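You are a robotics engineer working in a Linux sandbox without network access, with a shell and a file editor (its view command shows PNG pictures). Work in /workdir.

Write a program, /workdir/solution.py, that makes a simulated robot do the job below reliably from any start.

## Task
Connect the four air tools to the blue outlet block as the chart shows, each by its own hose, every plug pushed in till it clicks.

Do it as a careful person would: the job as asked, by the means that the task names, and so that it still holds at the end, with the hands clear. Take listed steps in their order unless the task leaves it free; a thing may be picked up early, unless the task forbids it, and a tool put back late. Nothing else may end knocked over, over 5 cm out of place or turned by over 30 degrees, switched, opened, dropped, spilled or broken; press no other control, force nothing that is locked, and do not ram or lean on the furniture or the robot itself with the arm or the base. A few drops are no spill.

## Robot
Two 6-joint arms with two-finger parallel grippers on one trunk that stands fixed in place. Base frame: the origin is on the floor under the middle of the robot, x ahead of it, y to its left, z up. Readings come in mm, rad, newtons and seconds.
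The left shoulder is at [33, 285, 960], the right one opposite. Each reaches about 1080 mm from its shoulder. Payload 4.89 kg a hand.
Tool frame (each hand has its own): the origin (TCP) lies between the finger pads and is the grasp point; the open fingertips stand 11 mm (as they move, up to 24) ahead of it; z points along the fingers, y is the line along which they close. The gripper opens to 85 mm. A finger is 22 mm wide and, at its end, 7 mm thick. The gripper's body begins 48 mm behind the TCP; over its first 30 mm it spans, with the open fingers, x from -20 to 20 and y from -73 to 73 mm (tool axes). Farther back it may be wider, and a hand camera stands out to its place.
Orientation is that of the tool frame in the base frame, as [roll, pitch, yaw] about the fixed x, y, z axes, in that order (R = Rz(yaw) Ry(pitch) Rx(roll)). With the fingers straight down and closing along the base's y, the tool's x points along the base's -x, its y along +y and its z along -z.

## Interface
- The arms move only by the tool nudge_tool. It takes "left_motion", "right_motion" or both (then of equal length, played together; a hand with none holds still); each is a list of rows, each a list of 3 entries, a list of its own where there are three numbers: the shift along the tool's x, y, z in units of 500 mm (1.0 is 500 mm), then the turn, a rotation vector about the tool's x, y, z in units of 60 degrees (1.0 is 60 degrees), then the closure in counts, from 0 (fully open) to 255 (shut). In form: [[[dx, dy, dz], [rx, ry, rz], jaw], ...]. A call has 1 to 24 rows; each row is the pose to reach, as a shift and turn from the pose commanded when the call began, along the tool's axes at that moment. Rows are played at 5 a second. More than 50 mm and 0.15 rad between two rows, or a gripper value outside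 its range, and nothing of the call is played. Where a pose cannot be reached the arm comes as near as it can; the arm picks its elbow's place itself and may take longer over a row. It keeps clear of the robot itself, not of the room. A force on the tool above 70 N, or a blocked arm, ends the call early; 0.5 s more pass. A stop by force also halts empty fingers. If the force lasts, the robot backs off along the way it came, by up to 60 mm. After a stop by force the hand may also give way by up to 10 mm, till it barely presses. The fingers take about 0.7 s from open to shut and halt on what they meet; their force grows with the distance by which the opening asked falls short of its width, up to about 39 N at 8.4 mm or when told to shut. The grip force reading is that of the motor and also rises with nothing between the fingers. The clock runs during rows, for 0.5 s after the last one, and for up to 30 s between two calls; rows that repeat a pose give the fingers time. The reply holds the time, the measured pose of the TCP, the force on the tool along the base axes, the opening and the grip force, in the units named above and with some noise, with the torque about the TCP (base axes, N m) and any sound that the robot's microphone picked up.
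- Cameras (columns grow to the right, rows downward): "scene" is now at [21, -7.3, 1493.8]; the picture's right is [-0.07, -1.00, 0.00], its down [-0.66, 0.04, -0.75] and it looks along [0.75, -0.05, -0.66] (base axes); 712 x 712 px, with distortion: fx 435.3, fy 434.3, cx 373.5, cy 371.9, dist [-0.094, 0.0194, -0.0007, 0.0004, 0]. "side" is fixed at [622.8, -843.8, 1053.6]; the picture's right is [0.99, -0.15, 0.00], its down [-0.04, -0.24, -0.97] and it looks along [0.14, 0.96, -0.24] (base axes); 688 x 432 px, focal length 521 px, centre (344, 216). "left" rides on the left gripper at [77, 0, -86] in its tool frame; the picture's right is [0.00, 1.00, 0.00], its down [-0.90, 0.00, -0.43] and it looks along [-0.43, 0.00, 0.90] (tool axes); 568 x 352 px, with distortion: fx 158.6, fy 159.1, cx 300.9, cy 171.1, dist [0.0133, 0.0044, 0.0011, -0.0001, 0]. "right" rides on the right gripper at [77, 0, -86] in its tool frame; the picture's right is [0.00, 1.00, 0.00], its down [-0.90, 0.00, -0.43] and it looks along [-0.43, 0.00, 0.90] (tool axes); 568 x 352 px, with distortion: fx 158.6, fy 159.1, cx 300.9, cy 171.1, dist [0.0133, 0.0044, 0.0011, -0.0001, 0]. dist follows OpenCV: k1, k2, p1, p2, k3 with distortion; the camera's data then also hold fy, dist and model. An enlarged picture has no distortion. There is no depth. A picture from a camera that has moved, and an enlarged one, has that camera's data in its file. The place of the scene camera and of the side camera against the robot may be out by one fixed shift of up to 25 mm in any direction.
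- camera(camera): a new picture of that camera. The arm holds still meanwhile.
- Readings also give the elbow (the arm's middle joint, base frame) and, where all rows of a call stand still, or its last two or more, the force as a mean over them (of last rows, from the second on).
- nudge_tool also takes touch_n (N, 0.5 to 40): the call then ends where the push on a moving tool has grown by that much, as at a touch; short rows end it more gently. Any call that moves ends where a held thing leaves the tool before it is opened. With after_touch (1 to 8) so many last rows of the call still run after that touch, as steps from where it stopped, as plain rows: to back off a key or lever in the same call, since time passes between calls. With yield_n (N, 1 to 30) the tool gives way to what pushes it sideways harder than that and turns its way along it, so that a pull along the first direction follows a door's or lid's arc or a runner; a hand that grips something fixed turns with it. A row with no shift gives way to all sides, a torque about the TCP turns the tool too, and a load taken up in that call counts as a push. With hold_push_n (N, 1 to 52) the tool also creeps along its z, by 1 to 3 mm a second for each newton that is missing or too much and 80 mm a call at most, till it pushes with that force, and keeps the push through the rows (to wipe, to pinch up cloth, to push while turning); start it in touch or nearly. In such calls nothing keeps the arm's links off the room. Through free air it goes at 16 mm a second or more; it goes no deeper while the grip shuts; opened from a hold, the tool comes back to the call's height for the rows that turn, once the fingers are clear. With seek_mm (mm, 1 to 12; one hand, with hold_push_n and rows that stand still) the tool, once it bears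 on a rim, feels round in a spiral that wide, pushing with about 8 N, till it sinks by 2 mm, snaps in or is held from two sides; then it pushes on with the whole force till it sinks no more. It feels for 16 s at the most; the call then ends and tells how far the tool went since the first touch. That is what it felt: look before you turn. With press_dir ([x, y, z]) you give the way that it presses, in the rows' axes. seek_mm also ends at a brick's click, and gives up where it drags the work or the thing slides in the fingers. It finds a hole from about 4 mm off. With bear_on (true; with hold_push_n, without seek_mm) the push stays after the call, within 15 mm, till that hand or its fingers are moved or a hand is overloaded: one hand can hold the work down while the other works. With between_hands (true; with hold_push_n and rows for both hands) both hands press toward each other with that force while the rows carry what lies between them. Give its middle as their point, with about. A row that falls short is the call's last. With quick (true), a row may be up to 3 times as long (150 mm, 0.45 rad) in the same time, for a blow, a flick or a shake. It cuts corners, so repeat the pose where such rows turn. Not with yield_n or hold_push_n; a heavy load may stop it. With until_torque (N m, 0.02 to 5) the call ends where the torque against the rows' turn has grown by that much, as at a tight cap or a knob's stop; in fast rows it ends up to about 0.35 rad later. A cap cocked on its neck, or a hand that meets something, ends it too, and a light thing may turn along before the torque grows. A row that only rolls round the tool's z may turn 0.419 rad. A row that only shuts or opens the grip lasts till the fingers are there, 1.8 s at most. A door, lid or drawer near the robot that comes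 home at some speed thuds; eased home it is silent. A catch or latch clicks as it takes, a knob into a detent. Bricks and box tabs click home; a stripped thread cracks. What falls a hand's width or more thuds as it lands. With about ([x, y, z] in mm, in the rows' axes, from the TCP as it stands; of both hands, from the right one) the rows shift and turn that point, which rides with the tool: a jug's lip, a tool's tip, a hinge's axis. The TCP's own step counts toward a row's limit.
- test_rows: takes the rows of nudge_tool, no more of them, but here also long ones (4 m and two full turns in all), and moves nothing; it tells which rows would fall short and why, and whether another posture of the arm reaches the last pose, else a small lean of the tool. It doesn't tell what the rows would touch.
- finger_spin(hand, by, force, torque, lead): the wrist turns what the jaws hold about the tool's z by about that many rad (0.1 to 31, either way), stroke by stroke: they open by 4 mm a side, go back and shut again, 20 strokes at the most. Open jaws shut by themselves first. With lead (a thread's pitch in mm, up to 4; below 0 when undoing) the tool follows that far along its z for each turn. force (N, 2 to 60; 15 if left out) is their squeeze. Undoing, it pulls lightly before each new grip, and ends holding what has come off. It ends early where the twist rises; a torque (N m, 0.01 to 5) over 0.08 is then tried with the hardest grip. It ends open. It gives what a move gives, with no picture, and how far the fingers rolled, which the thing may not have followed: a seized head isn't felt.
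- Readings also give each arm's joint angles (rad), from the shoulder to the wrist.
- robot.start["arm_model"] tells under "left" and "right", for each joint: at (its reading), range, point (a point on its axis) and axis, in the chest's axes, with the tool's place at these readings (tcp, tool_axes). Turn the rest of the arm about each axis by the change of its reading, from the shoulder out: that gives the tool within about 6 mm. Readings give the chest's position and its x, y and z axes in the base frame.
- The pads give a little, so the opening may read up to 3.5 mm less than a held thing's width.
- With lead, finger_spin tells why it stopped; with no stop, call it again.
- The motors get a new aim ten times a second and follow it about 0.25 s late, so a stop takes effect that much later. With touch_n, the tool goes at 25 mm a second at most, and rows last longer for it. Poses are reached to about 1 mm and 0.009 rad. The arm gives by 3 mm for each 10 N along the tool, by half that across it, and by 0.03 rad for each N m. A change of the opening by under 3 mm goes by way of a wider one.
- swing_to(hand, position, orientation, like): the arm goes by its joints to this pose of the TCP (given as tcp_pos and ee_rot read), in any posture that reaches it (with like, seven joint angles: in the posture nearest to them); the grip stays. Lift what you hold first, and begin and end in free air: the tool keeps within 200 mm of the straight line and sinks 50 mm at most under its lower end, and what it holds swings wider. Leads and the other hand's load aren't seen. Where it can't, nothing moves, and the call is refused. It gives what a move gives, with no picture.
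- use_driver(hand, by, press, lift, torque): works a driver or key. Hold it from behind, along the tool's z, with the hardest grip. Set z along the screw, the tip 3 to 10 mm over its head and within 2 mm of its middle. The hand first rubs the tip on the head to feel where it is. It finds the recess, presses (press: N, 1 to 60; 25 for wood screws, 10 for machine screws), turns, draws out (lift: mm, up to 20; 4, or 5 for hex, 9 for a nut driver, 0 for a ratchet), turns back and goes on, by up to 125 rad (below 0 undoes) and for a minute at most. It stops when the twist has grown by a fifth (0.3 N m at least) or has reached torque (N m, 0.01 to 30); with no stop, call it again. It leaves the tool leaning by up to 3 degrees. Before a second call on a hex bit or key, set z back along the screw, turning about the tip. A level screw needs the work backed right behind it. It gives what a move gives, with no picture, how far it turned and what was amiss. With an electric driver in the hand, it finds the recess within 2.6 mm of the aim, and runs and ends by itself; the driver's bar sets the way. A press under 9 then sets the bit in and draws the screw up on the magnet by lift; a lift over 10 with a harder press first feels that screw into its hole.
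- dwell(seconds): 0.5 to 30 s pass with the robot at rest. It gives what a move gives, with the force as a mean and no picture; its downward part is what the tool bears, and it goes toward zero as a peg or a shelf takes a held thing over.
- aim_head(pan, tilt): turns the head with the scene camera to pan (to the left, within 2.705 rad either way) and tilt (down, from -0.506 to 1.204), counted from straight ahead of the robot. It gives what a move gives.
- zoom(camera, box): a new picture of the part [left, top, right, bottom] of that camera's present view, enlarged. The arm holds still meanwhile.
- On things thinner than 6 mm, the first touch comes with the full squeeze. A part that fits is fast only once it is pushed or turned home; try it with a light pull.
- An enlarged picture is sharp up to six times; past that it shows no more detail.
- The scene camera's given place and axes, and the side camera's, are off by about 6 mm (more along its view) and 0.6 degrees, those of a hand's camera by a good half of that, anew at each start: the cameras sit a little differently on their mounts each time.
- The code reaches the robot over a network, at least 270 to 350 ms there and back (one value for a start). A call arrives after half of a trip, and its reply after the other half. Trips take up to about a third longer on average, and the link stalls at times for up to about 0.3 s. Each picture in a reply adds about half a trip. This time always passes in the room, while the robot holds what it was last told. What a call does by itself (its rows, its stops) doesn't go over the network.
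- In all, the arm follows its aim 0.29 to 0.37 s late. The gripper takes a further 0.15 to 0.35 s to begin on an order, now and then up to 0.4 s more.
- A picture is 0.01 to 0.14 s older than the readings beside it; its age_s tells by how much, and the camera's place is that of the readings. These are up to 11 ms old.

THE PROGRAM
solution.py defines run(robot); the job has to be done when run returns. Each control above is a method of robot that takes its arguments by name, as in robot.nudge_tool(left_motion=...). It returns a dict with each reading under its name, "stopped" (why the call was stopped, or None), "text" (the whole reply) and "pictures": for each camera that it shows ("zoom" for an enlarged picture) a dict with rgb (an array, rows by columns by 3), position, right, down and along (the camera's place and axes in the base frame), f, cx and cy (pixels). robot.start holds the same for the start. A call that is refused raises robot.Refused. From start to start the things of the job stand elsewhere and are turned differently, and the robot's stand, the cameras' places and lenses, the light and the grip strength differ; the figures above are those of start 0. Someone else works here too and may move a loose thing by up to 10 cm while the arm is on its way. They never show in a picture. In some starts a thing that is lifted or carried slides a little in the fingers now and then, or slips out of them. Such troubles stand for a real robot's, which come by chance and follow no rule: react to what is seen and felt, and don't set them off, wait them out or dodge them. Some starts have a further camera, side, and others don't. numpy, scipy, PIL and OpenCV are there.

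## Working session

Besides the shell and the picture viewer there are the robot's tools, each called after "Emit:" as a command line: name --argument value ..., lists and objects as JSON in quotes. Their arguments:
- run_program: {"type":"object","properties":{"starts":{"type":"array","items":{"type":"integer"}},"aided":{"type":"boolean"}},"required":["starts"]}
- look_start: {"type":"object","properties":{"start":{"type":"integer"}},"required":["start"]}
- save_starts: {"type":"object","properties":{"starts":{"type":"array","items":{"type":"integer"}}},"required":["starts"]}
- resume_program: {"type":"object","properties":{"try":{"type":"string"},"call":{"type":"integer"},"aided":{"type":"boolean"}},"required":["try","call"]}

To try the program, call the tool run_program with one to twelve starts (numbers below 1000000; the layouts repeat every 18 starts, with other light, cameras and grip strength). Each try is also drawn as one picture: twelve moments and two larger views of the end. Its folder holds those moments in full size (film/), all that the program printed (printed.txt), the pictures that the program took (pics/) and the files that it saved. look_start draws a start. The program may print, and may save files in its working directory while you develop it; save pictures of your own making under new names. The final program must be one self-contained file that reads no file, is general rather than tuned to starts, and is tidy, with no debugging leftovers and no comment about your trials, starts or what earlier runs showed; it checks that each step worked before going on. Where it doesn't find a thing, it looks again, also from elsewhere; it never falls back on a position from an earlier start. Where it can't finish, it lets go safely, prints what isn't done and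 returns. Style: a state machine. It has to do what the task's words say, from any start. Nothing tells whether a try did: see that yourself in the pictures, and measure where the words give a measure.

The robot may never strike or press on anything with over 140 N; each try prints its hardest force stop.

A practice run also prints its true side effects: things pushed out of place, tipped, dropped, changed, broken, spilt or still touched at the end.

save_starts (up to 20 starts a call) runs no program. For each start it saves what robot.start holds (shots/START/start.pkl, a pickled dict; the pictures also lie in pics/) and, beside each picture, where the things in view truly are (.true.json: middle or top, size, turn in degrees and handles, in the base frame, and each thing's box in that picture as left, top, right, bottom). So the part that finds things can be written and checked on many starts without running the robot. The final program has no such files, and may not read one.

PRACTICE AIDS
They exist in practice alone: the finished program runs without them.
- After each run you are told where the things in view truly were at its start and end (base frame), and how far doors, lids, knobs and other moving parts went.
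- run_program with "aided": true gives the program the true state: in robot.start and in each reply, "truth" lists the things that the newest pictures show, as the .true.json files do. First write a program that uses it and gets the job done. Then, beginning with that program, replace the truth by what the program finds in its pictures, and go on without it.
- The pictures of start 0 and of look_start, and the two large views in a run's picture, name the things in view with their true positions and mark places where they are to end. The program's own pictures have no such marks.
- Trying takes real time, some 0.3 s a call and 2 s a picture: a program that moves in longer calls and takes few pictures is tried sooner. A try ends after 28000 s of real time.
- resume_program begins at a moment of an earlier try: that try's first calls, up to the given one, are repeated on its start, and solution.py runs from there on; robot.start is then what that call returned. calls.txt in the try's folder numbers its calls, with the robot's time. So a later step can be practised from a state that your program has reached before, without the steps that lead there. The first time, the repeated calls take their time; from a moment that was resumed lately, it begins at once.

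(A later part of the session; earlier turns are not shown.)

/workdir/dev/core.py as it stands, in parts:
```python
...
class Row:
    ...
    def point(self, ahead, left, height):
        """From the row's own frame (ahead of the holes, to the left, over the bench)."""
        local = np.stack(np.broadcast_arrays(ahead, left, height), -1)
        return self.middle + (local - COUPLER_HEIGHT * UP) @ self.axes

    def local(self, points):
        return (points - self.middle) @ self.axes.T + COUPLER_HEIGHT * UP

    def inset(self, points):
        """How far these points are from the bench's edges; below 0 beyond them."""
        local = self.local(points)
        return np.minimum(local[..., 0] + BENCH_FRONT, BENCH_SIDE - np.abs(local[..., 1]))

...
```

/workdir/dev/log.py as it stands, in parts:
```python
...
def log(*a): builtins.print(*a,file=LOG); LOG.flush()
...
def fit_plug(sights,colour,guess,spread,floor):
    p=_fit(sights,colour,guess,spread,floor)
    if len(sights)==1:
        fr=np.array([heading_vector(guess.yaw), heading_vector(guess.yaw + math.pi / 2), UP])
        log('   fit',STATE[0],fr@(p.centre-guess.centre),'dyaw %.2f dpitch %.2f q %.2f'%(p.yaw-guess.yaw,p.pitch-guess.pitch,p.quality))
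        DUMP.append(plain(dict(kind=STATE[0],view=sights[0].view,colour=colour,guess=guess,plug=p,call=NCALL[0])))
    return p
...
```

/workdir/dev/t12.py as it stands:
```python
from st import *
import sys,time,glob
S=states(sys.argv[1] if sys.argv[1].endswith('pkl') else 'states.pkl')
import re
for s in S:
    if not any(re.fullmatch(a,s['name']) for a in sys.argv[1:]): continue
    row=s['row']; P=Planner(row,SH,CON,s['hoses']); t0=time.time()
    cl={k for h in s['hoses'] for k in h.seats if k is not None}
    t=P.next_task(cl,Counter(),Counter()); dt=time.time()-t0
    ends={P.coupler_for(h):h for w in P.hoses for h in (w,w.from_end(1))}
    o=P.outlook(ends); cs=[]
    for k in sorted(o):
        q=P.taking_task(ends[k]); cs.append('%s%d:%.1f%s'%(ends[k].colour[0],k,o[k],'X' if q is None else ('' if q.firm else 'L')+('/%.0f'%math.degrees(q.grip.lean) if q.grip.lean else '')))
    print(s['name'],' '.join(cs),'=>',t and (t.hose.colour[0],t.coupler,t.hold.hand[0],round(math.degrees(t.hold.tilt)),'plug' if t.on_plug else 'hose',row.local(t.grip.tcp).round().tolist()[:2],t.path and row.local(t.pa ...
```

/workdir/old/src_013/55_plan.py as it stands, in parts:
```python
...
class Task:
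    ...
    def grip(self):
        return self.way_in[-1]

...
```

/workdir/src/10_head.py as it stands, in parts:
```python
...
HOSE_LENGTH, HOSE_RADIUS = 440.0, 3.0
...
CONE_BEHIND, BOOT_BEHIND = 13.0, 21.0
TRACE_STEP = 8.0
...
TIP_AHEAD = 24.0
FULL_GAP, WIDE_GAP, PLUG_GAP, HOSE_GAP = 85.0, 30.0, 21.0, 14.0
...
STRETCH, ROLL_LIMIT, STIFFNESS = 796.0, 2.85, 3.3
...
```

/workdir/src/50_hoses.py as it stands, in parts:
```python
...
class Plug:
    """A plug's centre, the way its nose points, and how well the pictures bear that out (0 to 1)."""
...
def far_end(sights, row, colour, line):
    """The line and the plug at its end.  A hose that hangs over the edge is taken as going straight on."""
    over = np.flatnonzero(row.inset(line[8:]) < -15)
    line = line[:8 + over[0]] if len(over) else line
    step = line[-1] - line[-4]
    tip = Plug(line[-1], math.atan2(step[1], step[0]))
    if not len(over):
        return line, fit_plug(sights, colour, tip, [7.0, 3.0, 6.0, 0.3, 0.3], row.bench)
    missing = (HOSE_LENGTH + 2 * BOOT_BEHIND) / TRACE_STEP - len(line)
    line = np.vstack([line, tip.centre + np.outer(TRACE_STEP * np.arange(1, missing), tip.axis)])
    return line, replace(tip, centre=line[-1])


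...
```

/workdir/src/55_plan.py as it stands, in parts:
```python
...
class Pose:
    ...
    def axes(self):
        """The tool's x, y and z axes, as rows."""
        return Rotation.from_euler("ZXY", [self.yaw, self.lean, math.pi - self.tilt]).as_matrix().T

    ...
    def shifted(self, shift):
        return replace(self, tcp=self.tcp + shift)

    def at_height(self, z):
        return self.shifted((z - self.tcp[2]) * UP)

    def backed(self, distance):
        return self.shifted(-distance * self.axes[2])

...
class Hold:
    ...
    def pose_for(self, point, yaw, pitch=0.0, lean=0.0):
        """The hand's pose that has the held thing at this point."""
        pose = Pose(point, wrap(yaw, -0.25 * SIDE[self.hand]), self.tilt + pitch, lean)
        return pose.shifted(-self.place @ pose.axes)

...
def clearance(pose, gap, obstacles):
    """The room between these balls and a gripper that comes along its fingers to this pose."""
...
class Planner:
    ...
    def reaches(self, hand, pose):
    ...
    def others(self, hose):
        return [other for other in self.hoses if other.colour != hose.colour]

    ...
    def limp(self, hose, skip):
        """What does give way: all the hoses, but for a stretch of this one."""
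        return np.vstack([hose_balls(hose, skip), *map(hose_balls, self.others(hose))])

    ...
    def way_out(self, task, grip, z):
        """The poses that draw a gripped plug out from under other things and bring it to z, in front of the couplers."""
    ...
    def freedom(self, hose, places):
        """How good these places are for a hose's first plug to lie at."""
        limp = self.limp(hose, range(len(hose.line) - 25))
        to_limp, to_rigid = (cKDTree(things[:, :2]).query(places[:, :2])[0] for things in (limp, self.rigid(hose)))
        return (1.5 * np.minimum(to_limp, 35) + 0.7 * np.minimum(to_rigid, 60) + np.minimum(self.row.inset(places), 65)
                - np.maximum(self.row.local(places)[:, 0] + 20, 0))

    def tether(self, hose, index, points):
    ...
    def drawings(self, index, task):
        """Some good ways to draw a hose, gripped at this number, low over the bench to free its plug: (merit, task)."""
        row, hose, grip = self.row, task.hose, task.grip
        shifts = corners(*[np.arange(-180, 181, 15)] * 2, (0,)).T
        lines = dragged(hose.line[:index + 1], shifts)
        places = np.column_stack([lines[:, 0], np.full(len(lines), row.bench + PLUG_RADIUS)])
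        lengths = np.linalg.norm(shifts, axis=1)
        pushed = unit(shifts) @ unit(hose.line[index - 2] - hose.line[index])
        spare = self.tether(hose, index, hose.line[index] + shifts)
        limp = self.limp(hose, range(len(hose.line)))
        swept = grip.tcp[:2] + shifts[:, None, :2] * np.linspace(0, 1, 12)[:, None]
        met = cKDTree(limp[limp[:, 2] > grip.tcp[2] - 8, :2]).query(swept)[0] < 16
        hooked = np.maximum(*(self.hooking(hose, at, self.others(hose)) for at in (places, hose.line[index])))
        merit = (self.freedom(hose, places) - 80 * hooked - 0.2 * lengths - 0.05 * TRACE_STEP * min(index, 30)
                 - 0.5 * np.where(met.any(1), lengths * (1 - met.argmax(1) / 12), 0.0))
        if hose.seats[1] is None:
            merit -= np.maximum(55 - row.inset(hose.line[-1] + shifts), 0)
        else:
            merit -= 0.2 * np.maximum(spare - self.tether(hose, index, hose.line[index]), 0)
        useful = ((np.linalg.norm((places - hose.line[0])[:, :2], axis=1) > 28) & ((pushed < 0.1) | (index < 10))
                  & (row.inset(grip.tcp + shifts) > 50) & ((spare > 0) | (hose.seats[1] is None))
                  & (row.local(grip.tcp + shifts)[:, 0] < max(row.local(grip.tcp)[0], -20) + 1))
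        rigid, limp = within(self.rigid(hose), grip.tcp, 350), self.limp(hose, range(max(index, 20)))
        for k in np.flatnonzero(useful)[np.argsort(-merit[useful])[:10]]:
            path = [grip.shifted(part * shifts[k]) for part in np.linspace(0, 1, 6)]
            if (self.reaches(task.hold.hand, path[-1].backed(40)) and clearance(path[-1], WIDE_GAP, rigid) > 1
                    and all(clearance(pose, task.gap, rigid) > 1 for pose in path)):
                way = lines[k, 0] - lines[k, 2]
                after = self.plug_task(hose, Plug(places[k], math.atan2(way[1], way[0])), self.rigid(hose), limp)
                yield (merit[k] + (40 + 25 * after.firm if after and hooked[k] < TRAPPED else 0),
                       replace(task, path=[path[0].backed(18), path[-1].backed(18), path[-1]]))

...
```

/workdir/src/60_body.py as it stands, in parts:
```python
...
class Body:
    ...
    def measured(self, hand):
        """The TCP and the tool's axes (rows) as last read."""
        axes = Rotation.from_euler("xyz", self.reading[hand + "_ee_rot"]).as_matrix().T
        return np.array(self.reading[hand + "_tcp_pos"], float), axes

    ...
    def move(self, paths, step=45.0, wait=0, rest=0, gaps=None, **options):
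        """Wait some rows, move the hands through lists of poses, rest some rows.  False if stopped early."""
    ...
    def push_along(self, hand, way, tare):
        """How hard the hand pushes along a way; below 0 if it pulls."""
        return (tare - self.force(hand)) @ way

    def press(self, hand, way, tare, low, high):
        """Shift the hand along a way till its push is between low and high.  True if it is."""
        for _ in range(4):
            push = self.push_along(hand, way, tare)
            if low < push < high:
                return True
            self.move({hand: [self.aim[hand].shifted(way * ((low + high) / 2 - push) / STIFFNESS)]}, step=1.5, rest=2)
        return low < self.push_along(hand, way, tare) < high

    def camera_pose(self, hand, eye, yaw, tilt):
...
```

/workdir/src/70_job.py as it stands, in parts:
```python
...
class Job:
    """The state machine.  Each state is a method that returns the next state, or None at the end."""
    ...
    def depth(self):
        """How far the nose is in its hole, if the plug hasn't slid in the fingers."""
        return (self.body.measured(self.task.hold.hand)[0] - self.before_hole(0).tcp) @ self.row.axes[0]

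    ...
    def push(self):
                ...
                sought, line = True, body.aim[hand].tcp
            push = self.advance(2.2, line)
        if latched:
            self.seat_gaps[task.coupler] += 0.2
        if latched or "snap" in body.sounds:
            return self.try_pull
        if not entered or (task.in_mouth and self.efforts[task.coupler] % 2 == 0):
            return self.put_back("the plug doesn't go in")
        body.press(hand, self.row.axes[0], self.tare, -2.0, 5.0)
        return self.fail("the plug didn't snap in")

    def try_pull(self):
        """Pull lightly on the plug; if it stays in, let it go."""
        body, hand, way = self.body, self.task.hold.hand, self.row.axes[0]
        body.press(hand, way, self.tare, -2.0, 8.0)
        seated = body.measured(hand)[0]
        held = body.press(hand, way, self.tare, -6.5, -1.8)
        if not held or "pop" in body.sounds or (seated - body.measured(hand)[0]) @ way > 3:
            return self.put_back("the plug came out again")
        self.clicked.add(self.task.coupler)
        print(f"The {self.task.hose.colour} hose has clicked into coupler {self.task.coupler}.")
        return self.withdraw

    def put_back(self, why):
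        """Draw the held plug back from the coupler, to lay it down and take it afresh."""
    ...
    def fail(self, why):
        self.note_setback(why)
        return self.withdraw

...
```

View /workdir/dev/a.png

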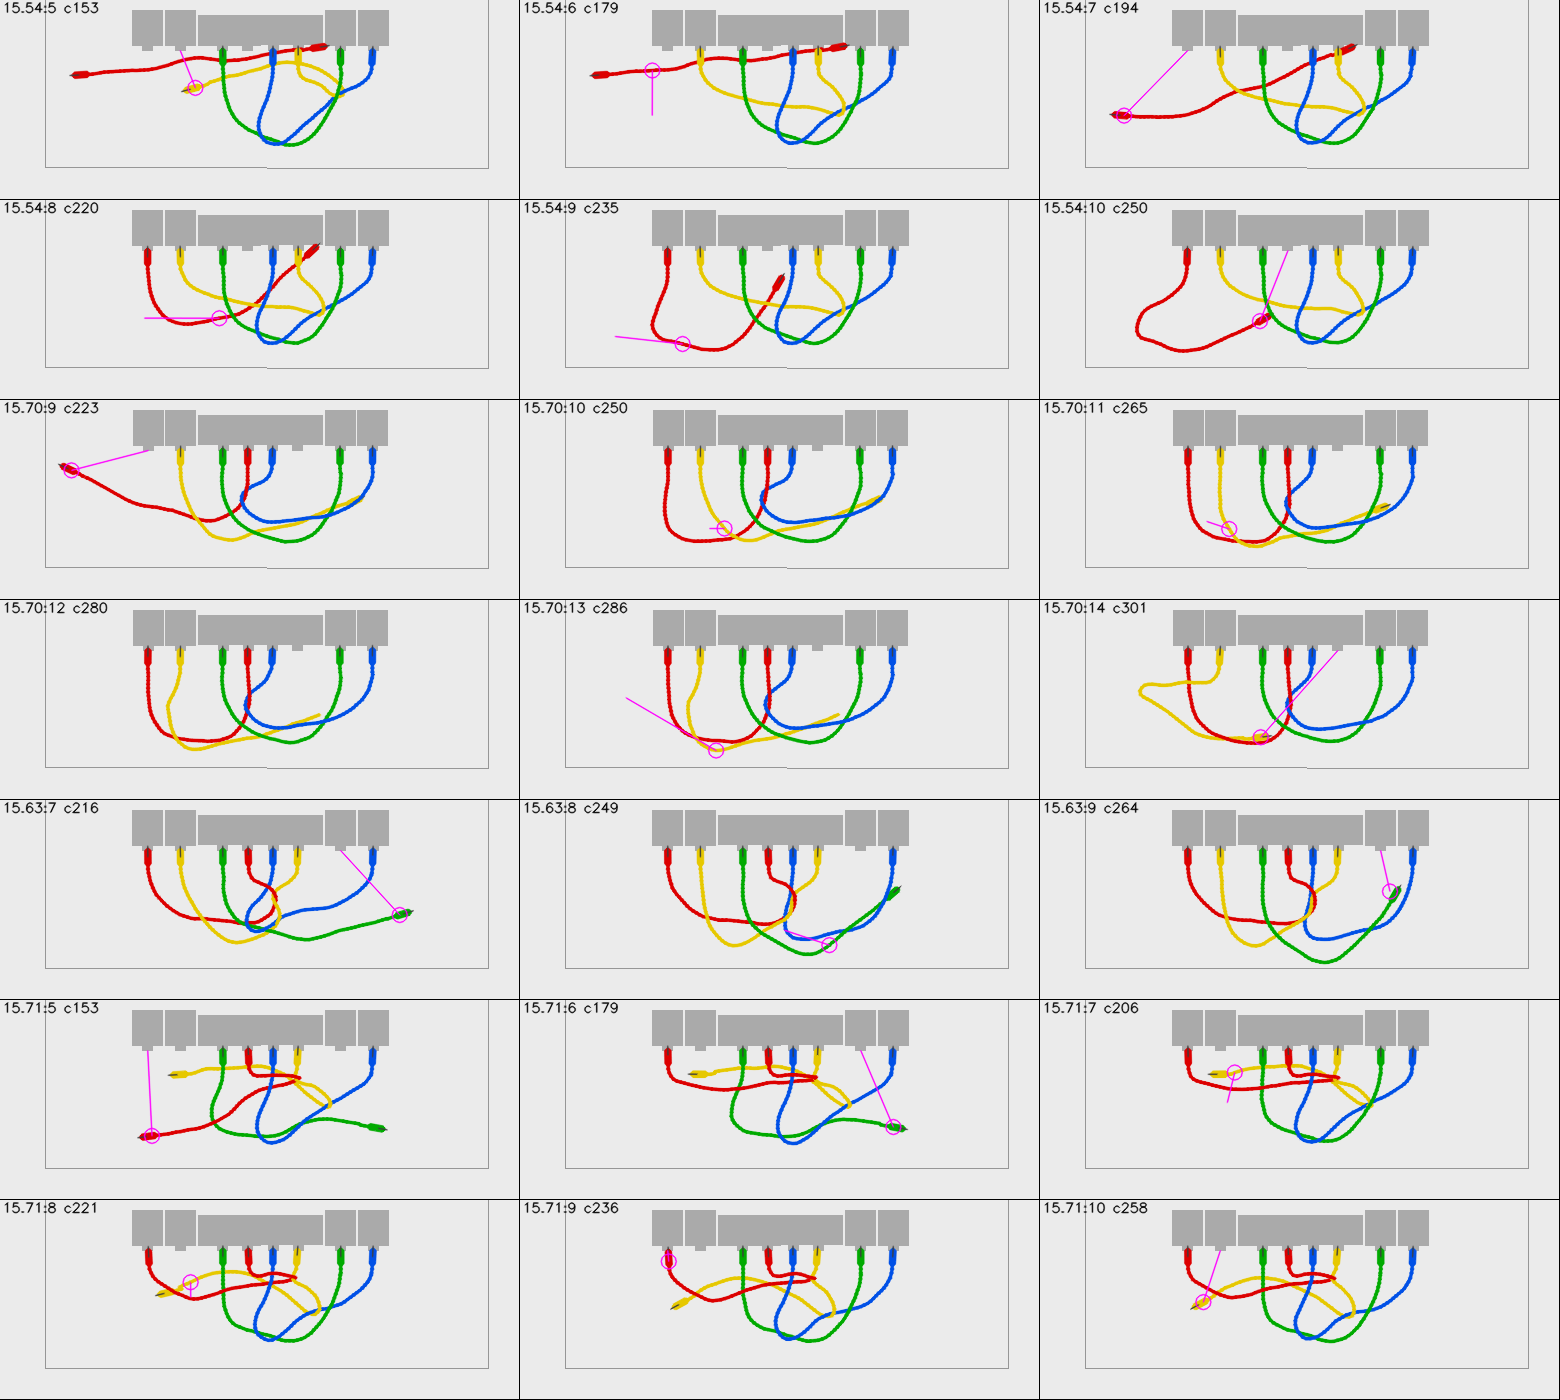

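```bash
cd /workdir; cat > dev/ed.py <<'E'
def sub(f,a,b):
    f='/workdir/'+f; s=open(f).read(); assert s.count(a)==1,(f,a,s.count(a)); open(f,'w').write(s.replace(a,b))
P='src/55_plan.py'; J='src/70_job.py'; H='src/10_head.py'; B='src/60_body.py'; HO='src/50_hoses.py'
E
cd dev; python - <<'E'
from ed import *
sub(B,'''    def press(self, hand, way, tare, low, high):
        """Shift the hand along a way till its push is between low and high.  True if it is."""
        for _ in range(4):
            push = self.push_along(hand, way, tare)
            if low < push < high:
                return True
            self.move({hand: [self.aim[hand].shifted(way * ((low + high) / 2 - push) / STIFFNESS)]}, step=1.5, rest=2)
        return low < self.push_along(hand, way, tare) < high
''','''    def ease(self, hand, way, tare, limit):
        """Draw the hand back along a way, by a few small steps at most, till its push is under limit.  True if it is."""
        for _ in range(5):
            excess = self.push_along(hand, way, tare) - limit
            if excess < 0:
                return True
            self.move({hand: [self.aim[hand].shifted(-way * (excess + 1.8) / STIFFNESS)]}, step=1.5, rest=2)
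        return self.push_along(hand, way, tare) < limit
''')
sub(J,'body.press(hand, self.row.axes[0], self.tare, -2.0, 5.0)','body.ease(hand, self.row.axes[0], self.tare, 5.0)')
sub(J,'''        body.press(hand, way, self.tare, -2.0, 8.0)
        seated = body.measured(hand)[0]
        held = body.press(hand, way, self.tare, -6.5, -1.8)
        if not held or "pop" in body.sounds or (seated - body.measured(hand)[0]) @ way > 3:
            return self.put_back("the plug came out again")
''','''        body.ease(hand, way, self.tare, 5.0)
        held = body.ease(hand, way, self.tare, -1.8)
        if not held or "pop" in body.sounds:
            return self.fail("the plug doesn't hold") if self.depth() > 3 else self.put_back("the plug came out again")
''')
sub(HO,'''    over = np.flatnonzero(row.inset(line[8:]) < -15)
    line = line[:8 + over[0]] if len(over) else line
    step = line[-1] - line[-4]
    tip = Plug(line[-1], math.atan2(step[1], step[0]))
    if not len(over):
        return line, fit_plug(sights, colour, tip, [7.0, 3.0, 6.0, 0.3, 0.3], row.bench)
    missing = (HOSE_LENGTH + 2 * BOOT_BEHIND) / TRACE_STEP - len(line)
    line = np.vstack([line, tip.centre + np.outer(TRACE_STEP * np.arange(1, missing), tip.axis)])
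    return line, replace(tip, centre=line[-1])
''','''    over = np.flatnonzero(row.inset(line[8:]) < 0)
    line = line[:8 + over[0]] if len(over) else line
    step = line[-1] - line[-4]
    tip = Plug(line[-1], math.atan2(step[1], step[0]))
    if row.inset(tip.centre) > 20:
        return line, fit_plug(sights, colour, tip, [7.0, 3.0, 6.0, 0.3, 0.3], row.bench)
    missing = (HOSE_LENGTH + 2 * BOOT_BEHIND) / TRACE_STEP - len(line)
    line = np.vstack([line, tip.centre + np.outer(TRACE_STEP * np.arange(1, missing), tip.axis)])
    return line, replace(tip, centre=line[-1])
''')
sub(P,'''        return (1.5 * np.minimum(to_limp, 35) + 0.7 * np.minimum(to_rigid, 60) + np.minimum(self.row.inset(places), 65)
                - np.maximum(self.row.local(places)[:, 0] + 20, 0))
''','''        return (1.5 * np.minimum(to_limp, 35) + 0.7 * np.minimum(to_rigid, 60) - np.maximum(self.row.local(places)[:, 0] + 20, 0)
                + np.interp(self.row.inset(places), [-500, 40, 70, 100], [-1300, 40, 70, 80]))
''')
sub(P,'np.arange(-180, 181, 15)','np.arange(-210, 211, 15)')
sub(P,'''        limp = self.limp(hose, range(len(hose.line)))
        swept = grip.tcp[:2] + shifts[:, None, :2] * np.linspace(0, 1, 12)[:, None]
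        met = cKDTree(limp[limp[:, 2] > grip.tcp[2] - 8, :2]).query(swept)[0] < 16
''','''        others = self.limp(hose, range(len(hose.line)))
        swept = grip.tcp[:2] + shifts[:, None, :2] * np.linspace(0, 1, 16)[:, None]
        met = cKDTree(others[others[:, 2] > row.bench + 16, :2]).query(swept)[0] < 16
''')
sub(P,'met.argmax(1) / 12','met.argmax(1) / 16')
sub(P,'''            path = [grip.shifted(part * shifts[k]) for part in np.linspace(0, 1, 6)]
            if (self.reaches(task.hold.hand, path[-1].backed(40)) and clearance(path[-1], WIDE_GAP, rigid) > 1
                    and all(clearance(pose, task.gap, rigid) > 1 for pose in path)):
''','''            crest = others[cKDTree(swept[k]).query(others[:, :2])[0] < 18, 2].max(initial=row.bench + 10)
            path = [grip.shifted(part * shifts[k]).at_height(max(crest + 8 + TIP_AHEAD, grip.tcp[2] + 5))
                    for part in np.linspace(0, 1, 6)]
            spot = path[-1].at_height(row.bench + TIP_AHEAD)
            if (self.reaches(task.hold.hand, path[-1].backed(20)) and clearance(spot, WIDE_GAP, rigid) > 1
                    and all(clearance(pose, task.gap, rigid) > 1 for pose in path)):
''')
sub(P,'path=[path[0].backed(18), path[-1].backed(18), path[-1]]','path=[path[0], path[-1], spot]')
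E
cat > drop.py <<'E'
# ---- stress test: some tethered plugs are let fall over the front edge ----
_carry=Job.carry; DROPPED=[]
def carry(self):
    t,b,row=self.task,self.body,self.row; h=t.hold.hand
    n=len(self.clicked)
    if t.hose.seats[1] is not None and t.coupler not in DROPPED and ((not DROPPED and n>=3) or n==7):
        DROPPED.append(t.coupler); log('>> DROP',t.coupler)
        g=b.aim[h]; way=self.planner.way_out(t,g,row.bench+90); a=row.offsets[t.hose.seats[1]]; s=np.sign(row.local(g.tcp)[1]-a)
        mid=t.hold.pose_for(row.point(-290,a+s*240,70),s*2.0); end=t.hold.pose_for(row.point(-400,a+s*60,10),s*2.45)
        b.move({h:[*way,mid,end]},step=25.,rest=2)
        return self.withdraw
    return _carry(self)
Job.carry=carry; Job.MOST_TASKS=22
E
./build.sh dev/log.py dev/drop.py; grep -n "def depth" -A3 ../src/70_job.py; OMP_NUM_THREADS=1 python t12.py states2.pkl '15.61:(10|13|14|20)' '15.70:1[0-3]' '15.54:[689]' '15.71:[78]'
```

```text
253:    def depth(self):
254-        """How far the nose is in its hole, if the plug hasn't slid in the fingers."""
255-        return (self.body.measured(self.task.hold.hand)[0] - self.before_hole(0).tcp) @ self.row.axes[0]
256-
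15.54:6 r0:1.6 r3:0.7X => ('r', 3, 'l', 0, 'hose', [-40.0, 256.0], [-130.0, 256.0]) 0.4s
15.54:8 r3:1.1X => ('r', 3, 'l', 0, 'hose', [-135.0, 82.0], [-75.0, 247.0]) 0.2s
15.54:9 r3:0.8X => ('r', 3, 'l', 0, 'hose', [-154.0, 61.0], [-124.0, 106.0]) 0.3s
15.61:10 y5:3.2X g6:3.3X => ('y', 5, 'l', 0, 'hose', [-129.0, 94.0], [-128.0, 199.0]) 0.1s
15.61:13 y5:1.9X => ('y', 5, 'l', 0, 'hose', [-142.0, 195.0], [-112.0, 225.0]) 0.1s
15.61:14 y5:1.4X => ('y', 5, 'l', 0, 'hose', [-189.0, 21.0], [-144.0, 36.0]) 0.3s
15.61:20 y5:0.0X => ('y', 5, 'l', 0, 'hose', [-169.0, 212.0], [-94.0, 47.0]) 0.1s
15.70:10 y5:1.8X => ('y', 5, 'l', 0, 'hose', [-156.0, 112.0], [-156.0, 142.0]) 0.2s
15.70:11 y5:1.8X => ('y', 5, 'l', 0, 'hose', [-157.0, 142.0], [-142.0, 187.0]) 0.1s
15.70:12 y5:1.7X => ('y', 5, 'l', 0, 'hose', [-149.0, 180.0], [-104.0, 195.0]) 0.1s
15.70:13 y5:1.6X => ('y', 5, 'l', 0, 'hose', [-200.0, 129.0], [-95.0, 309.0]) 0.2s
15.71:7 y1:0.6X => ('y', 1, 'l', 0, 'hose', [-44.0, 131.0], [-104.0, 146.0]) 0.1s
15.71:8 y1:1.0X => ('y', 1, 'l', 0, 'hose', [-64.0, 140.0], [-94.0, 140.0]) 0.2s
```

Emit:
run_program --starts '[72,73,74,75,76,78,80,82,83,84,85,86]'

```text
start 72: the program ran to its end; ended at 1096 s after 526 calls; force stops 0; side effects: none; picture: runs/016_start72/film.png
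truly, at the start (base frame, mm): yellow air hose middle [849.0, -77.0, 743.0]; yellow plug middle [812.0, 159.0, 747.0], turned 72.0 degrees; yellow plug middle [865.0, -316.0, 747.0], turned 56.0 degrees; blue air hose middle [711.0, -135.0, 743.0]; blue plug middle [696.0, 105.0, 747.0], turned 33.0 degrees; blue plug middle [727.0, -374.0, 747.0], turned 107.0 degrees; red air hose middle [861.0, 81.0, 743.0]; red plug middle [834.0, 320.0, 747.0], turned 107.0 degrees; red plug middle [889.0, -157.0, 747.0], turned 114.0 degrees; green air hose middle [788.0, -8.0, 743.0]; green plug middle [729.0, 224.0, 747.0], turned 159.0 degrees; green plug middle [848.0, -241.0, 747.0], turned 143.0 degrees
truly, at the end (base frame, mm): yellow air hose middle [657.0, -173.0, 637.0]; yellow plug middle [636.0, -171.0, 416.0], turned 15.0 degrees; yellow plug middle [765.0, -192.0, 752.0], turned 2.0 degrees; blue air hose middle [776.0, -195.0, 759.0]; blue plug middle [871.0, -65.0, 785.0], turned 21.0 degrees; blue plug middle [870.0, -265.0, 784.0], turned 174.0 degrees; red air hose middle [784.0, 133.0, 761.0]; red plug middle [871.0, 185.0, 785.0], turned 78.0 degrees; red plug middle [871.0, -15.0, 785.0], turned -91.0 degrees; green air hose middle [760.0, -99.0, 764.0]; green plug middle [870.0, 34.0, 785.0], turned -130.0 degrees; green plug middle [870.0, -201.0, 784.0], turned -130.0 degrees
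clicked 7 tasks 22 extra {5: 2, 0: 1, 3: 2, 1: 8, 6: 1} real 1572

start 73: the program ran to its end; ended at 627 s after 328 calls; force stops 0; side effects: none; picture: runs/016_start73/film.png
truly, at the start (base frame, mm): yellow air hose middle [685.0, 102.0, 743.0]; yellow plug middle [680.0, 342.0, 747.0], turned 29.0 degrees; yellow plug middle [690.0, -137.0, 747.0], turned 58.0 degrees; blue air hose middle [608.0, -71.0, 743.0]; blue plug middle [595.0, 168.0, 747.0], turned 53.0 degrees; blue plug middle [622.0, -311.0, 747.0], turned 86.0 degrees; red air hose middle [779.0, 134.0, 743.0]; red plug middle [803.0, 372.0, 747.0], turned 112.0 degrees; red plug middle [755.0, -105.0, 747.0], turned 119.0 degrees; green air hose middle [635.0, 149.0, 743.0]; green plug middle [642.0, 389.0, 747.0], turned 129.0 degrees; green plug middle [628.0, -90.0, 747.0], turned 126.0 degrees; scrap tray middle [788.0, -500.0, 755.0], turned -90.0 degrees
truly, at the end (base frame, mm): yellow air hose middle [577.0, -59.0, 696.0]; yellow plug middle [501.0, -54.0, 501.0], turned 5.0 degrees; yellow plug middle [770.0, -65.0, 784.0], turned 169.0 degrees; blue air hose middle [668.0, -81.0, 767.0]; blue plug middle [770.0, -14.0, 785.0], turned 16.0 degrees; blue plug middle [770.0, -215.0, 784.0], turned -126.0 degrees; red air hose middle [741.0, 120.0, 774.0]; red plug middle [771.0, 235.0, 785.0], turned -92.0 degrees; red plug middle [769.0, 34.0, 786.0], turned 85.0 degrees; green air hose middle [672.0, 2.0, 765.0]; green plug middle [771.0, 85.0, 784.0], turned 46.0 degrees; green plug middle [771.0, -150.0, 785.0], turned -93.0 degrees; clamp flange middle [748.0, -700.0, 861.0], turned -90.0 degrees; clogged brush middle [748.0, -700.0, 844.0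], turned -90.0 degrees; scrap tray middle [788.0, -500.0, 755.0], turned -90.0 degrees
clicked 7 tasks 11 extra {6: 3} real 1006

start 74: the program ran to its end; ended at 492 s after 274 calls; force stops 0; side effects: none; picture: runs/016_start74/film.png
truly, at the start (base frame, mm): yellow air hose middle [806.0, 91.0, 748.0]; yellow plug middle [786.0, 330.0, 747.0], turned -175.0 degrees; yellow plug middle [856.0, -142.0, 747.0], turned 16.0 degrees; blue air hose middle [764.0, 129.0, 743.0]; blue plug middle [842.0, 354.0, 747.0], turned -61.0 degrees; blue plug middle [711.0, -104.0, 747.0], turned -45.0 degrees; red air hose middle [845.0, 67.0, 747.0]; red plug middle [888.0, 303.0, 747.0], turned 169.0 degrees; red plug middle [810.0, -171.0, 747.0], turned -11.0 degrees; green air hose middle [708.0, -50.0, 743.0]; green plug middle [733.0, 188.0, 747.0], turned 139.0 degrees; green plug middle [683.0, -289.0, 747.0], turned 129.0 degrees
truly, at the end (base frame, mm): yellow air hose middle [681.0, -76.0, 700.0]; yellow plug middle [609.0, -81.0, 500.0], turned -16.0 degrees; yellow plug middle [871.0, -65.0, 785.0], turned 92.0 degrees; blue air hose middle [756.0, -103.0, 759.0]; blue plug middle [870.0, -15.0, 784.0], turned 81.0 degrees; blue plug middle [870.0, -215.0, 784.0], turned -177.0 degrees; red air hose middle [755.0, 144.0, 763.0]; red plug middle [871.0, 235.0, 785.0], turned 90.0 degrees; red plug middle [870.0, 35.0, 784.0], turned 92.0 degrees; green air hose middle [757.0, -36.0, 764.0]; green plug middle [871.0, 85.0, 784.0], turned -47.0 degrees; green plug middle [871.0, -150.0, 784.0], turned -143.0 degrees; clamp flange middle [848.0, -700.0, 861.0], turned -90.0 degrees
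clicked 7 tasks 8 extra {} real 840

start 75: the program ran to its end; ended at 679 s after 328 calls; force stops 0; side effects: none; picture: runs/016_start75/film.png
truly, at the start (base frame, mm): yellow air hose middle [748.0, -201.0, 744.0]; yellow plug middle [687.0, 30.0, 747.0], turned -164.0 degrees; yellow plug middle [801.0, -435.0, 747.0], turned 16.0 degrees; blue air hose middle [601.0, -171.0, 743.0]; blue plug middle [596.0, 69.0, 747.0], turned 31.0 degrees; blue plug middle [607.0, -411.0, 747.0], turned 105.0 degrees; red air hose middle [781.0, 72.0, 748.0]; red plug middle [846.0, 302.0, 747.0], turned 160.0 degrees; red plug middle [718.0, -158.0, 748.0], turned -26.0 degrees; green air hose middle [735.0, -133.0, 743.0]; green plug middle [745.0, 104.0, 747.0], turned 171.0 degrees; green plug middle [697.0, -369.0, 747.0], turned -176.0 degrees
truly, at the end (base frame, mm): yellow air hose middle [594.0, 78.0, 717.0]; yellow plug middle [508.0, 83.0, 533.0], turned -49.0 degrees; yellow plug middle [769.0, 71.0, 785.0], turned -92.0 degrees; blue air hose middle [654.0, -207.0, 760.0]; blue plug middle [770.0, -115.0, 784.0], turned -44.0 degrees; blue plug middle [770.0, -314.0, 784.0], turned 124.0 degrees; red air hose middle [656.0, 37.0, 764.0]; red plug middle [770.0, 135.0, 784.0], turned 88.0 degrees; red plug middle [771.0, -65.0, 785.0], turned 92.0 degrees; green air hose middle [675.0, -166.0, 752.0]; green plug middle [770.0, -15.0, 784.0], turned 85.0 degrees; green plug middle [700.0, -394.0, 747.0], turned 18.0 degrees; scrap tray middle [788.0, -600.0, 755.0], turned -90.0 degrees; clamp flange middle [748.0, -800.0, 861.0], turned -90.0 degrees; clogged brush middle [748.0, -800.0, 844.0], turned -90.0 degrees
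Traceback (most recent call last):
  File "solution.py", line 1662, in run
    try: job.run()
         ~~~~~~~^^
  File "solution.py", line 1263, in run
    state = state()
  File "solution.py", line 1647, in g
    r=f(self)
  File "solution.py", line 1364, in choose
    self.task = self.planner.next_task(self.clicked, self.efforts, self.failures)
                ~~~~~~~~~~~~~~~~~~~~~~^^^^^^^^^^^^^^^^^^^^^^^^^^^^^^^^^^^^^^^^^^^
  File "solution.py", line 1092, in next_task
    if task := ready.get(k) or self.drawing_task(ends[k], efforts[k] // 3) or tasks[k]:
                                                                              ~~~~~^^^
KeyError: 5

clicked 7 tasks 13 extra {4: 1, 5: 3, 1: 2} real 1016

start 76: the program ran to its end; ended at 1011 s after 492 calls; force stops 0; side effects: al green plug a on the floor; al green plug b on the floor; picture: runs/016_start76/film.png
truly, at the start (base frame, mm): yellow air hose middle [667.0, -78.0, 745.0]; yellow plug middle [643.0, 159.0, 748.0], turned -75.0 degrees; yellow plug middle [653.0, -316.0, 747.0], turned 169.0 degrees; blue air hose middle [636.0, 5.0, 743.0]; blue plug middle [682.0, 241.0, 747.0], turned 69.0 degrees; blue plug middle [599.0, -232.0, 747.0], turned 89.0 degrees; red air hose middle [752.0, 25.0, 743.0]; red plug middle [784.0, 263.0, 747.0], turned 77.0 degrees; red plug middle [735.0, -214.0, 747.0], turned 115.0 degrees; green air hose middle [689.0, -49.0, 744.0]; green plug middle [604.0, 172.0, 747.0], turned -68.0 degrees; green plug middle [722.0, -283.0, 747.0], turned -8.0 degrees
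truly, at the end (base frame, mm): yellow air hose middle [669.0, -7.0, 765.0]; yellow plug middle [770.0, 120.0, 783.0], turned 1.0 degrees; yellow plug middle [771.0, -115.0, 785.0], turned 154.0 degrees; blue air hose middle [669.0, -125.0, 766.0]; blue plug middle [771.0, -65.0, 785.0], turned -49.0 degrees; blue plug middle [771.0, -265.0, 785.0], turned -120.0 degrees; red air hose middle [661.0, 63.0, 760.0]; red plug middle [771.0, 185.0, 784.0], turned -43.0 degrees; red plug middle [771.0, -16.0, 784.0], turned 95.0 degrees; green air hose middle [396.0, -341.0, 4.0]; green plug middle [416.0, -297.0, 8.0], turned 148.0 degrees; green plug middle [573.0, -382.0, 7.0], turned -79.0 degrees; clamp flange middle [748.0, -750.0, 861.0], turned -90.0 degrees; scrap tray middle [788.0, -550.0, 755.0], turned -90.0 degrees; clogged brush middle [748.0, -750.0, 844.0], turned -90.0 degrees
clicked 6 tasks 19 extra {2: 7, 6: 4} real 1498

start 78: the program ran to its end; ended at 831 s after 426 calls; force stops 0; side effects: none; picture: runs/016_start78/film.png
truly, at the start (base frame, mm): yellow air hose middle [820.0, -155.0, 743.0]; yellow plug middle [809.0, 84.0, 747.0], turned 31.0 degrees; yellow plug middle [830.0, -395.0, 747.0], turned 59.0 degrees; blue air hose middle [664.0, -121.0, 743.0]; blue plug middle [653.0, 118.0, 747.0], turned 32.0 degrees; blue plug middle [676.0, -361.0, 747.0], turned 106.0 degrees; red air hose middle [750.0, 47.0, 743.0]; red plug middle [750.0, 287.0, 747.0], turned 118.0 degrees; red plug middle [752.0, -193.0, 747.0], turned 125.0 degrees; green air hose middle [694.0, 33.0, 743.0]; green plug middle [705.0, 273.0, 747.0], turned 143.0 degrees; green plug middle [683.0, -206.0, 747.0], turned 133.0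 degrees
truly, at the end (base frame, mm): yellow air hose middle [709.0, 7.0, 762.0]; yellow plug middle [821.0, 120.0, 785.0], turned -88.0 degrees; yellow plug middle [821.0, -115.0, 785.0], turned -163.0 degrees; blue air hose middle [712.0, -192.0, 797.0]; blue plug middle [821.0, -65.0, 785.0], turned -89.0 degrees; blue plug middle [821.0, -265.0, 784.0], turned -129.0 degrees; red air hose middle [705.0, 85.0, 760.0]; red plug middle [821.0, 185.0, 784.0], turned -52.0 degrees; red plug middle [821.0, -15.0, 785.0], turned 158.0 degrees; green air hose middle [708.0, -84.0, 763.0]; green plug middle [821.0, 35.0, 785.0], turned -29.0 degrees; green plug middle [820.0, -200.0, 784.0], turned -95.0 degrees; clamp flange middle [798.0, -750.0, 861.0], turned -90.0 degrees; clogged brush middle [798.0, -750.0, 844.0], turned -90.0 degrees; scrap tray middle [838.0, -550.0, 755.0], turned -90.0 degrees
clicked 8 tasks 17 extra {7: 1, 4: 6, 1: 2} real 1256

start 80: the program ran to its end; ended at 898 s after 425 calls; force stops 0; side effects: none; picture: runs/016_start80/film.png
truly, at the start (base frame, mm): yellow air hose middle [760.0, 2.0, 744.0]; yellow plug middle [738.0, 240.0, 747.0], turned 174.0 degrees; yellow plug middle [782.0, -236.0, 747.0], turned -4.0 degrees; blue air hose middle [722.0, 163.0, 743.0]; blue plug middle [728.0, 402.0, 747.0], turned -13.0 degrees; blue plug middle [752.0, -70.0, 748.0], turned -68.0 degrees; red air hose middle [758.0, 43.0, 743.0]; red plug middle [776.0, 281.0, 747.0], turned -154.0 degrees; red plug middle [737.0, -195.0, 747.0], turned 175.0 degrees; green air hose middle [627.0, 87.0, 743.0]; green plug middle [613.0, 327.0, 747.0], turned 149.0 degrees; green plug middle [641.0, -152.0,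 747.0], turned 139.0 degrees; scrap tray middle [788.0, -450.0, 755.0], turned -90.0 degrees
truly, at the end (base frame, mm): yellow air hose middle [688.0, 97.0, 772.0]; yellow plug middle [770.0, 220.0, 784.0], turned -86.0 degrees; yellow plug middle [771.0, -15.0, 785.0], turned -91.0 degrees; blue air hose middle [661.0, -60.0, 762.0]; blue plug middle [771.0, 35.0, 785.0], turned -67.0 degrees; blue plug middle [770.0, -165.0, 785.0], turned -54.0 degrees; red air hose middle [678.0, 155.0, 763.0]; red plug middle [771.0, 285.0, 785.0], turned -91.0 degrees; red plug middle [771.0, 84.0, 785.0], turned 93.0 degrees; green air hose middle [659.0, 18.0, 761.0]; green plug middle [771.0, 135.0, 784.0], turned -46.0 degrees; green plug middle [771.0, -100.0, 785.0], turned -145.0 degrees; clamp flange middle [748.0, -650.0, 861.0], turned -90.0 degrees; clogged brush middle [748.0, -650.0, 844.0], turned -90.0 degrees; scrap tray middle [788.0, -450.0, 755.0], turned -90.0 degrees
clicked 8 tasks 18 extra {5: 6, 1: 3, 7: 1} real 1352

start 82: the program ran to its end; ended at 1062 s after 501 calls; force stops 0; side effects: none; picture: runs/016_start82/film.png
truly, at the start (base frame, mm): yellow air hose middle [749.0, -79.0, 744.0]; yellow plug middle [698.0, 152.0, 747.0], turned -71.0 degrees; yellow plug middle [804.0, -310.0, 747.0], turned -11.0 degrees; blue air hose middle [755.0, 24.0, 744.0]; blue plug middle [719.0, 259.0, 747.0], turned 177.0 degrees; blue plug middle [813.0, -207.0, 747.0], turned 12.0 degrees; red air hose middle [736.0, -92.0, 748.0]; red plug middle [761.0, 147.0, 747.0], turned -9.0 degrees; red plug middle [706.0, -330.0, 747.0], turned 174.0 degrees; green air hose middle [730.0, 54.0, 743.0]; green plug middle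 [777.0, 288.0, 747.0], turned -139.0 degrees; green plug middle [688.0, -181.0, 747.0], turned 157.0 degrees
truly, at the end (base frame, mm): yellow air hose middle [790.0, 162.0, 755.0]; yellow plug middle [634.0, 17.0, 749.0], turned 21.0 degrees; yellow plug middle [802.0, 316.0, 747.0], turned -13.0 degrees; blue air hose middle [694.0, -134.0, 752.0]; blue plug middle [682.0, 91.0, 748.0], turned -39.0 degrees; blue plug middle [820.0, -265.0, 784.0], turned -172.0 degrees; red air hose middle [726.0, 46.0, 758.0]; red plug middle [834.0, 184.0, 747.0], turned -35.0 degrees; red plug middle [820.0, -14.0, 785.0], turned -93.0 degrees; green air hose middle [717.0, -65.0, 758.0]; green plug middle [821.0, 35.0, 785.0], turned -58.0 degrees; green plug middle [821.0, -200.0, 785.0], turned -98.0 degrees; clamp flange middle [798.0, -750.0, 861.0], turned -90.0 degrees
clicked 4 tasks 22 extra {5: 8, 7: 1, 1: 4, 6: 3} real 1599

start 83: the program ran to its end; ended at 1041 s after 546 calls; force stops 0; side effects: none; picture: runs/016_start83/film.png
truly, at the start (base frame, mm): yellow air hose middle [702.0, 192.0, 743.0]; yellow plug middle [717.0, 431.0, 747.0], turned 64.0 degrees; yellow plug middle [703.0, -47.0, 747.0], turned 115.0 degrees; blue air hose middle [667.0, -4.0, 743.0]; blue plug middle [661.0, 235.0, 747.0], turned 35.0 degrees; blue plug middle [673.0, -244.0, 747.0], turned 102.0 degrees; red air hose middle [719.0, 82.0, 744.0]; red plug middle [660.0, 312.0, 747.0], turned -65.0 degrees; red plug middle [744.0, -155.0, 747.0], turned 10.0 degrees; green air hose middle [615.0, 142.0, 743.0]; green plug middle [604.0, 382.0, 747.0], turned 149.0 degrees; green plug middle [627.0, -97.0, 747.0], turned 139.0 degrees
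truly, at the end (base frame, mm): yellow air hose middle [660.0, 159.0, 761.0]; yellow plug middle [770.0, 271.0, 784.0], turned -63.0 degrees; yellow plug middle [771.0, 35.0, 785.0], turned 166.0 degrees; blue air hose middle [654.0, -21.0, 764.0]; blue plug middle [770.0, 85.0, 784.0], turned -16.0 degrees; blue plug middle [771.0, -115.0, 784.0], turned 130.0 degrees; red air hose middle [543.0, 369.0, 606.0]; red plug middle [525.0, 361.0, 377.0], turned -35.0 degrees; red plug middle [633.0, 393.0, 752.0], turned 80.0 degrees; green air hose middle [665.0, 53.0, 775.0]; green plug middle [770.0, 185.0, 784.0], turned -86.0 degrees; green plug middle [770.0, -50.0, 785.0], turned 140.0 degrees; clamp flange middle [748.0, -600.0, 861.0], turned -90.0 degrees; clogged brush middle [748.0, -600.0, 844.0], turned -90.0 degrees; scrap tray middle [788.0, -400.0, 755.0], turned -90.0 degrees
clicked 7 tasks 22 extra {2: 1, 3: 5, 0: 7, 5: 1} real 1563

start 84: the program ran to its end; ended at 821 s after 407 calls; force stops 0; side effects: none; picture: runs/016_start84/film.png
truly, at the start (base frame, mm): yellow air hose middle [773.0, -6.0, 746.0]; yellow plug middle [743.0, 232.0, 747.0], turned 2.0 degrees; yellow plug middle [804.0, -244.0, 747.0], turned -174.0 degrees; blue air hose middle [661.0, 7.0, 747.0]; blue plug middle [636.0, 245.0, 747.0], turned 4.0 degrees; blue plug middle [696.0, -230.0, 747.0], turned -166.0 degrees; red air hose middle [791.0, 75.0, 743.0]; red plug middle [834.0, 310.0, 747.0], turned -59.0 degrees; red plug middle [744.0, -159.0, 747.0], turned -167.0 degrees; green air hose middle [676.0, -13.0, 743.0]; green plug middle [691.0, 226.0, 747.0], turned -176.0 degrees; green plug middle [653.0, -251.0, 747.0],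 turned 165.0 degrees
truly, at the end (base frame, mm): yellow air hose middle [717.0, 85.0, 762.0]; yellow plug middle [821.0, 220.0, 784.0], turned -89.0 degrees; yellow plug middle [821.0, -15.0, 784.0], turned -90.0 degrees; blue air hose middle [730.0, -16.0, 762.0]; blue plug middle [820.0, 35.0, 784.0], turned -93.0 degrees; blue plug middle [821.0, -165.0, 785.0], turned -91.0 degrees; red air hose middle [740.0, 150.0, 753.0]; red plug middle [840.0, 327.0, 748.0], turned -34.0 degrees; red plug middle [821.0, 85.0, 785.0], turned -161.0 degrees; green air hose middle [630.0, 19.0, 691.0]; green plug middle [729.0, -48.0, 749.0], turned -126.0 degrees; green plug middle [589.0, 9.0, 499.0], turned -80.0 degrees; scrap tray middle [838.0, -450.0, 755.0], turned -90.0 degrees; clamp flange middle [798.0, -650.0, 861.0], turned -90.0 degrees; clogged brush middle [798.0, -650.0, 844.0], turned -90.0 degrees
Traceback (most recent call last):
  File "solution.py", line 1662, in run
    try: job.run()
         ~~~~~~~^^
  File "solution.py", line 1263, in run
    state = state()
  File "solution.py", line 1647, in g
    r=f(self)
  File "solution.py", line 1364, in choose
    self.task = self.planner.next_task(self.clicked, self.efforts, self.failures)
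                ~~~~~~~~~~~~~~~~~~~~~~^^^^^^^^^^^^^^^^^^^^^^^^^^^^^^^^^^^^^^^^^^^
  File "solution.py", line 1092, in next_task
    if task := ready.get(k) or self.drawing_task(ends[k], efforts[k] // 3) or tasks[k]:
                                                                              ~~~~~^^^
KeyError: 2

clicked 6 tasks 16 extra {4: 1, 2: 4, 6: 4} real 1240

start 85: the program ran to its end; ended at 975 s after 501 calls; force stops 0; side effects: none; picture: runs/016_start85/film.png
truly, at the start (base frame, mm): yellow air hose middle [810.0, -67.0, 743.0]; yellow plug middle [809.0, 173.0, 747.0], turned 28.0 degrees; yellow plug middle [810.0, -307.0, 747.0], turned 57.0 degrees; blue air hose middle [652.0, -56.0, 743.0]; blue plug middle [643.0, 183.0, 747.0], turned 32.0 degrees; blue plug middle [661.0, -296.0, 747.0], turned 106.0 degrees; red air hose middle [778.0, 88.0, 743.0]; red plug middle [764.0, 327.0, 747.0], turned 122.0 degrees; red plug middle [793.0, -151.0, 747.0], turned 128.0 degrees; green air hose middle [697.0, -63.0, 743.0]; green plug middle [690.0, 177.0, 747.0], turned 147.0 degrees; green plug middle [703.0, -302.0, 747.0], turned 137.0 degrees
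truly, at the end (base frame, mm): yellow air hose middle [708.0, 56.0, 761.0]; yellow plug middle [821.0, 170.0, 784.0], turned -50.0 degrees; yellow plug middle [821.0, -65.0, 785.0], turned -133.0 degrees; blue air hose middle [711.0, -90.0, 762.0]; blue plug middle [820.0, -14.0, 785.0], turned 52.0 degrees; blue plug middle [820.0, -215.0, 784.0], turned 154.0 degrees; red air hose middle [712.0, 113.0, 761.0]; red plug middle [821.0, 235.0, 785.0], turned 64.0 degrees; red plug middle [821.0, 34.0, 785.0], turned 93.0 degrees; green air hose middle [675.0, 104.0, 763.0]; green plug middle [820.0, 84.0, 785.0], turned 98.0 degrees; green plug middle [559.0, 116.0, 627.0], turned 165.0 degrees; clamp flange middle [798.0, -700.0, 861.0], turned -90.0 degrees; clogged brush middle [798.0, -700.0, 844.0], turned -90.0 degrees; scrap tray middle [838.0, -500.0, 755.0], turned -90.0 degrees
clicked 7 tasks 22 extra {6: 13, 1: 1} real 1371

start 86: the program ran to its end; ended at 1005 s after 500 calls; force stops 0; side effects: none; picture: runs/016_start86/film.png
truly, at the start (base frame, mm): yellow air hose middle [808.0, -35.0, 743.0]; yellow plug middle [775.0, 202.0, 747.0], turned 36.0 degrees; yellow plug middle [842.0, -273.0, 747.0], turned 65.0 degrees; blue air hose middle [747.0, 39.0, 743.0]; blue plug middle [755.0, 279.0, 747.0], turned 28.0 degrees; blue plug middle [740.0, -201.0, 747.0], turned 102.0 degrees; red air hose middle [854.0, 56.0, 743.0]; red plug middle [869.0, 295.0, 747.0], turned 115.0 degrees; red plug middle [839.0, -184.0, 747.0], turned 121.0 degrees; green air hose middle [709.0, 40.0, 743.0]; green plug middle [722.0, 280.0, 747.0], turned 143.0 degrees; green plug middle [697.0, -199.0, 747.0], turned 133.0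 degrees; scrap tray middle [888.0, -400.0, 755.0], turned -90.0 degrees
truly, at the end (base frame, mm): yellow air hose middle [790.0, 200.0, 773.0]; yellow plug middle [870.0, 269.0, 784.0], turned -80.0 degrees; yellow plug middle [870.0, 36.0, 785.0], turned 93.0 degrees; blue air hose middle [767.0, 17.0, 762.0]; blue plug middle [870.0, 86.0, 785.0], turned -66.0 degrees; blue plug middle [871.0, -115.0, 785.0], turned 105.0 degrees; red air hose middle [694.0, 178.0, 721.0]; red plug middle [608.0, 211.0, 547.0], turned 47.0 degrees; red plug middle [871.0, 135.0, 785.0], turned -162.0 degrees; green air hose middle [758.0, 62.0, 762.0]; green plug middle [871.0, 185.0, 784.0], turned -28.0 degrees; green plug middle [871.0, -50.0, 784.0], turned -136.0 degrees; clamp flange middle [848.0, -600.0, 861.0], turned -90.0 degrees; clogged brush middle [848.0, -600.0, 844.0], turned -90.0 degrees
clicked 7 tasks 22 extra {1: 3, 3: 2, 5: 4, 7: 3, 0: 2} real 1523
```

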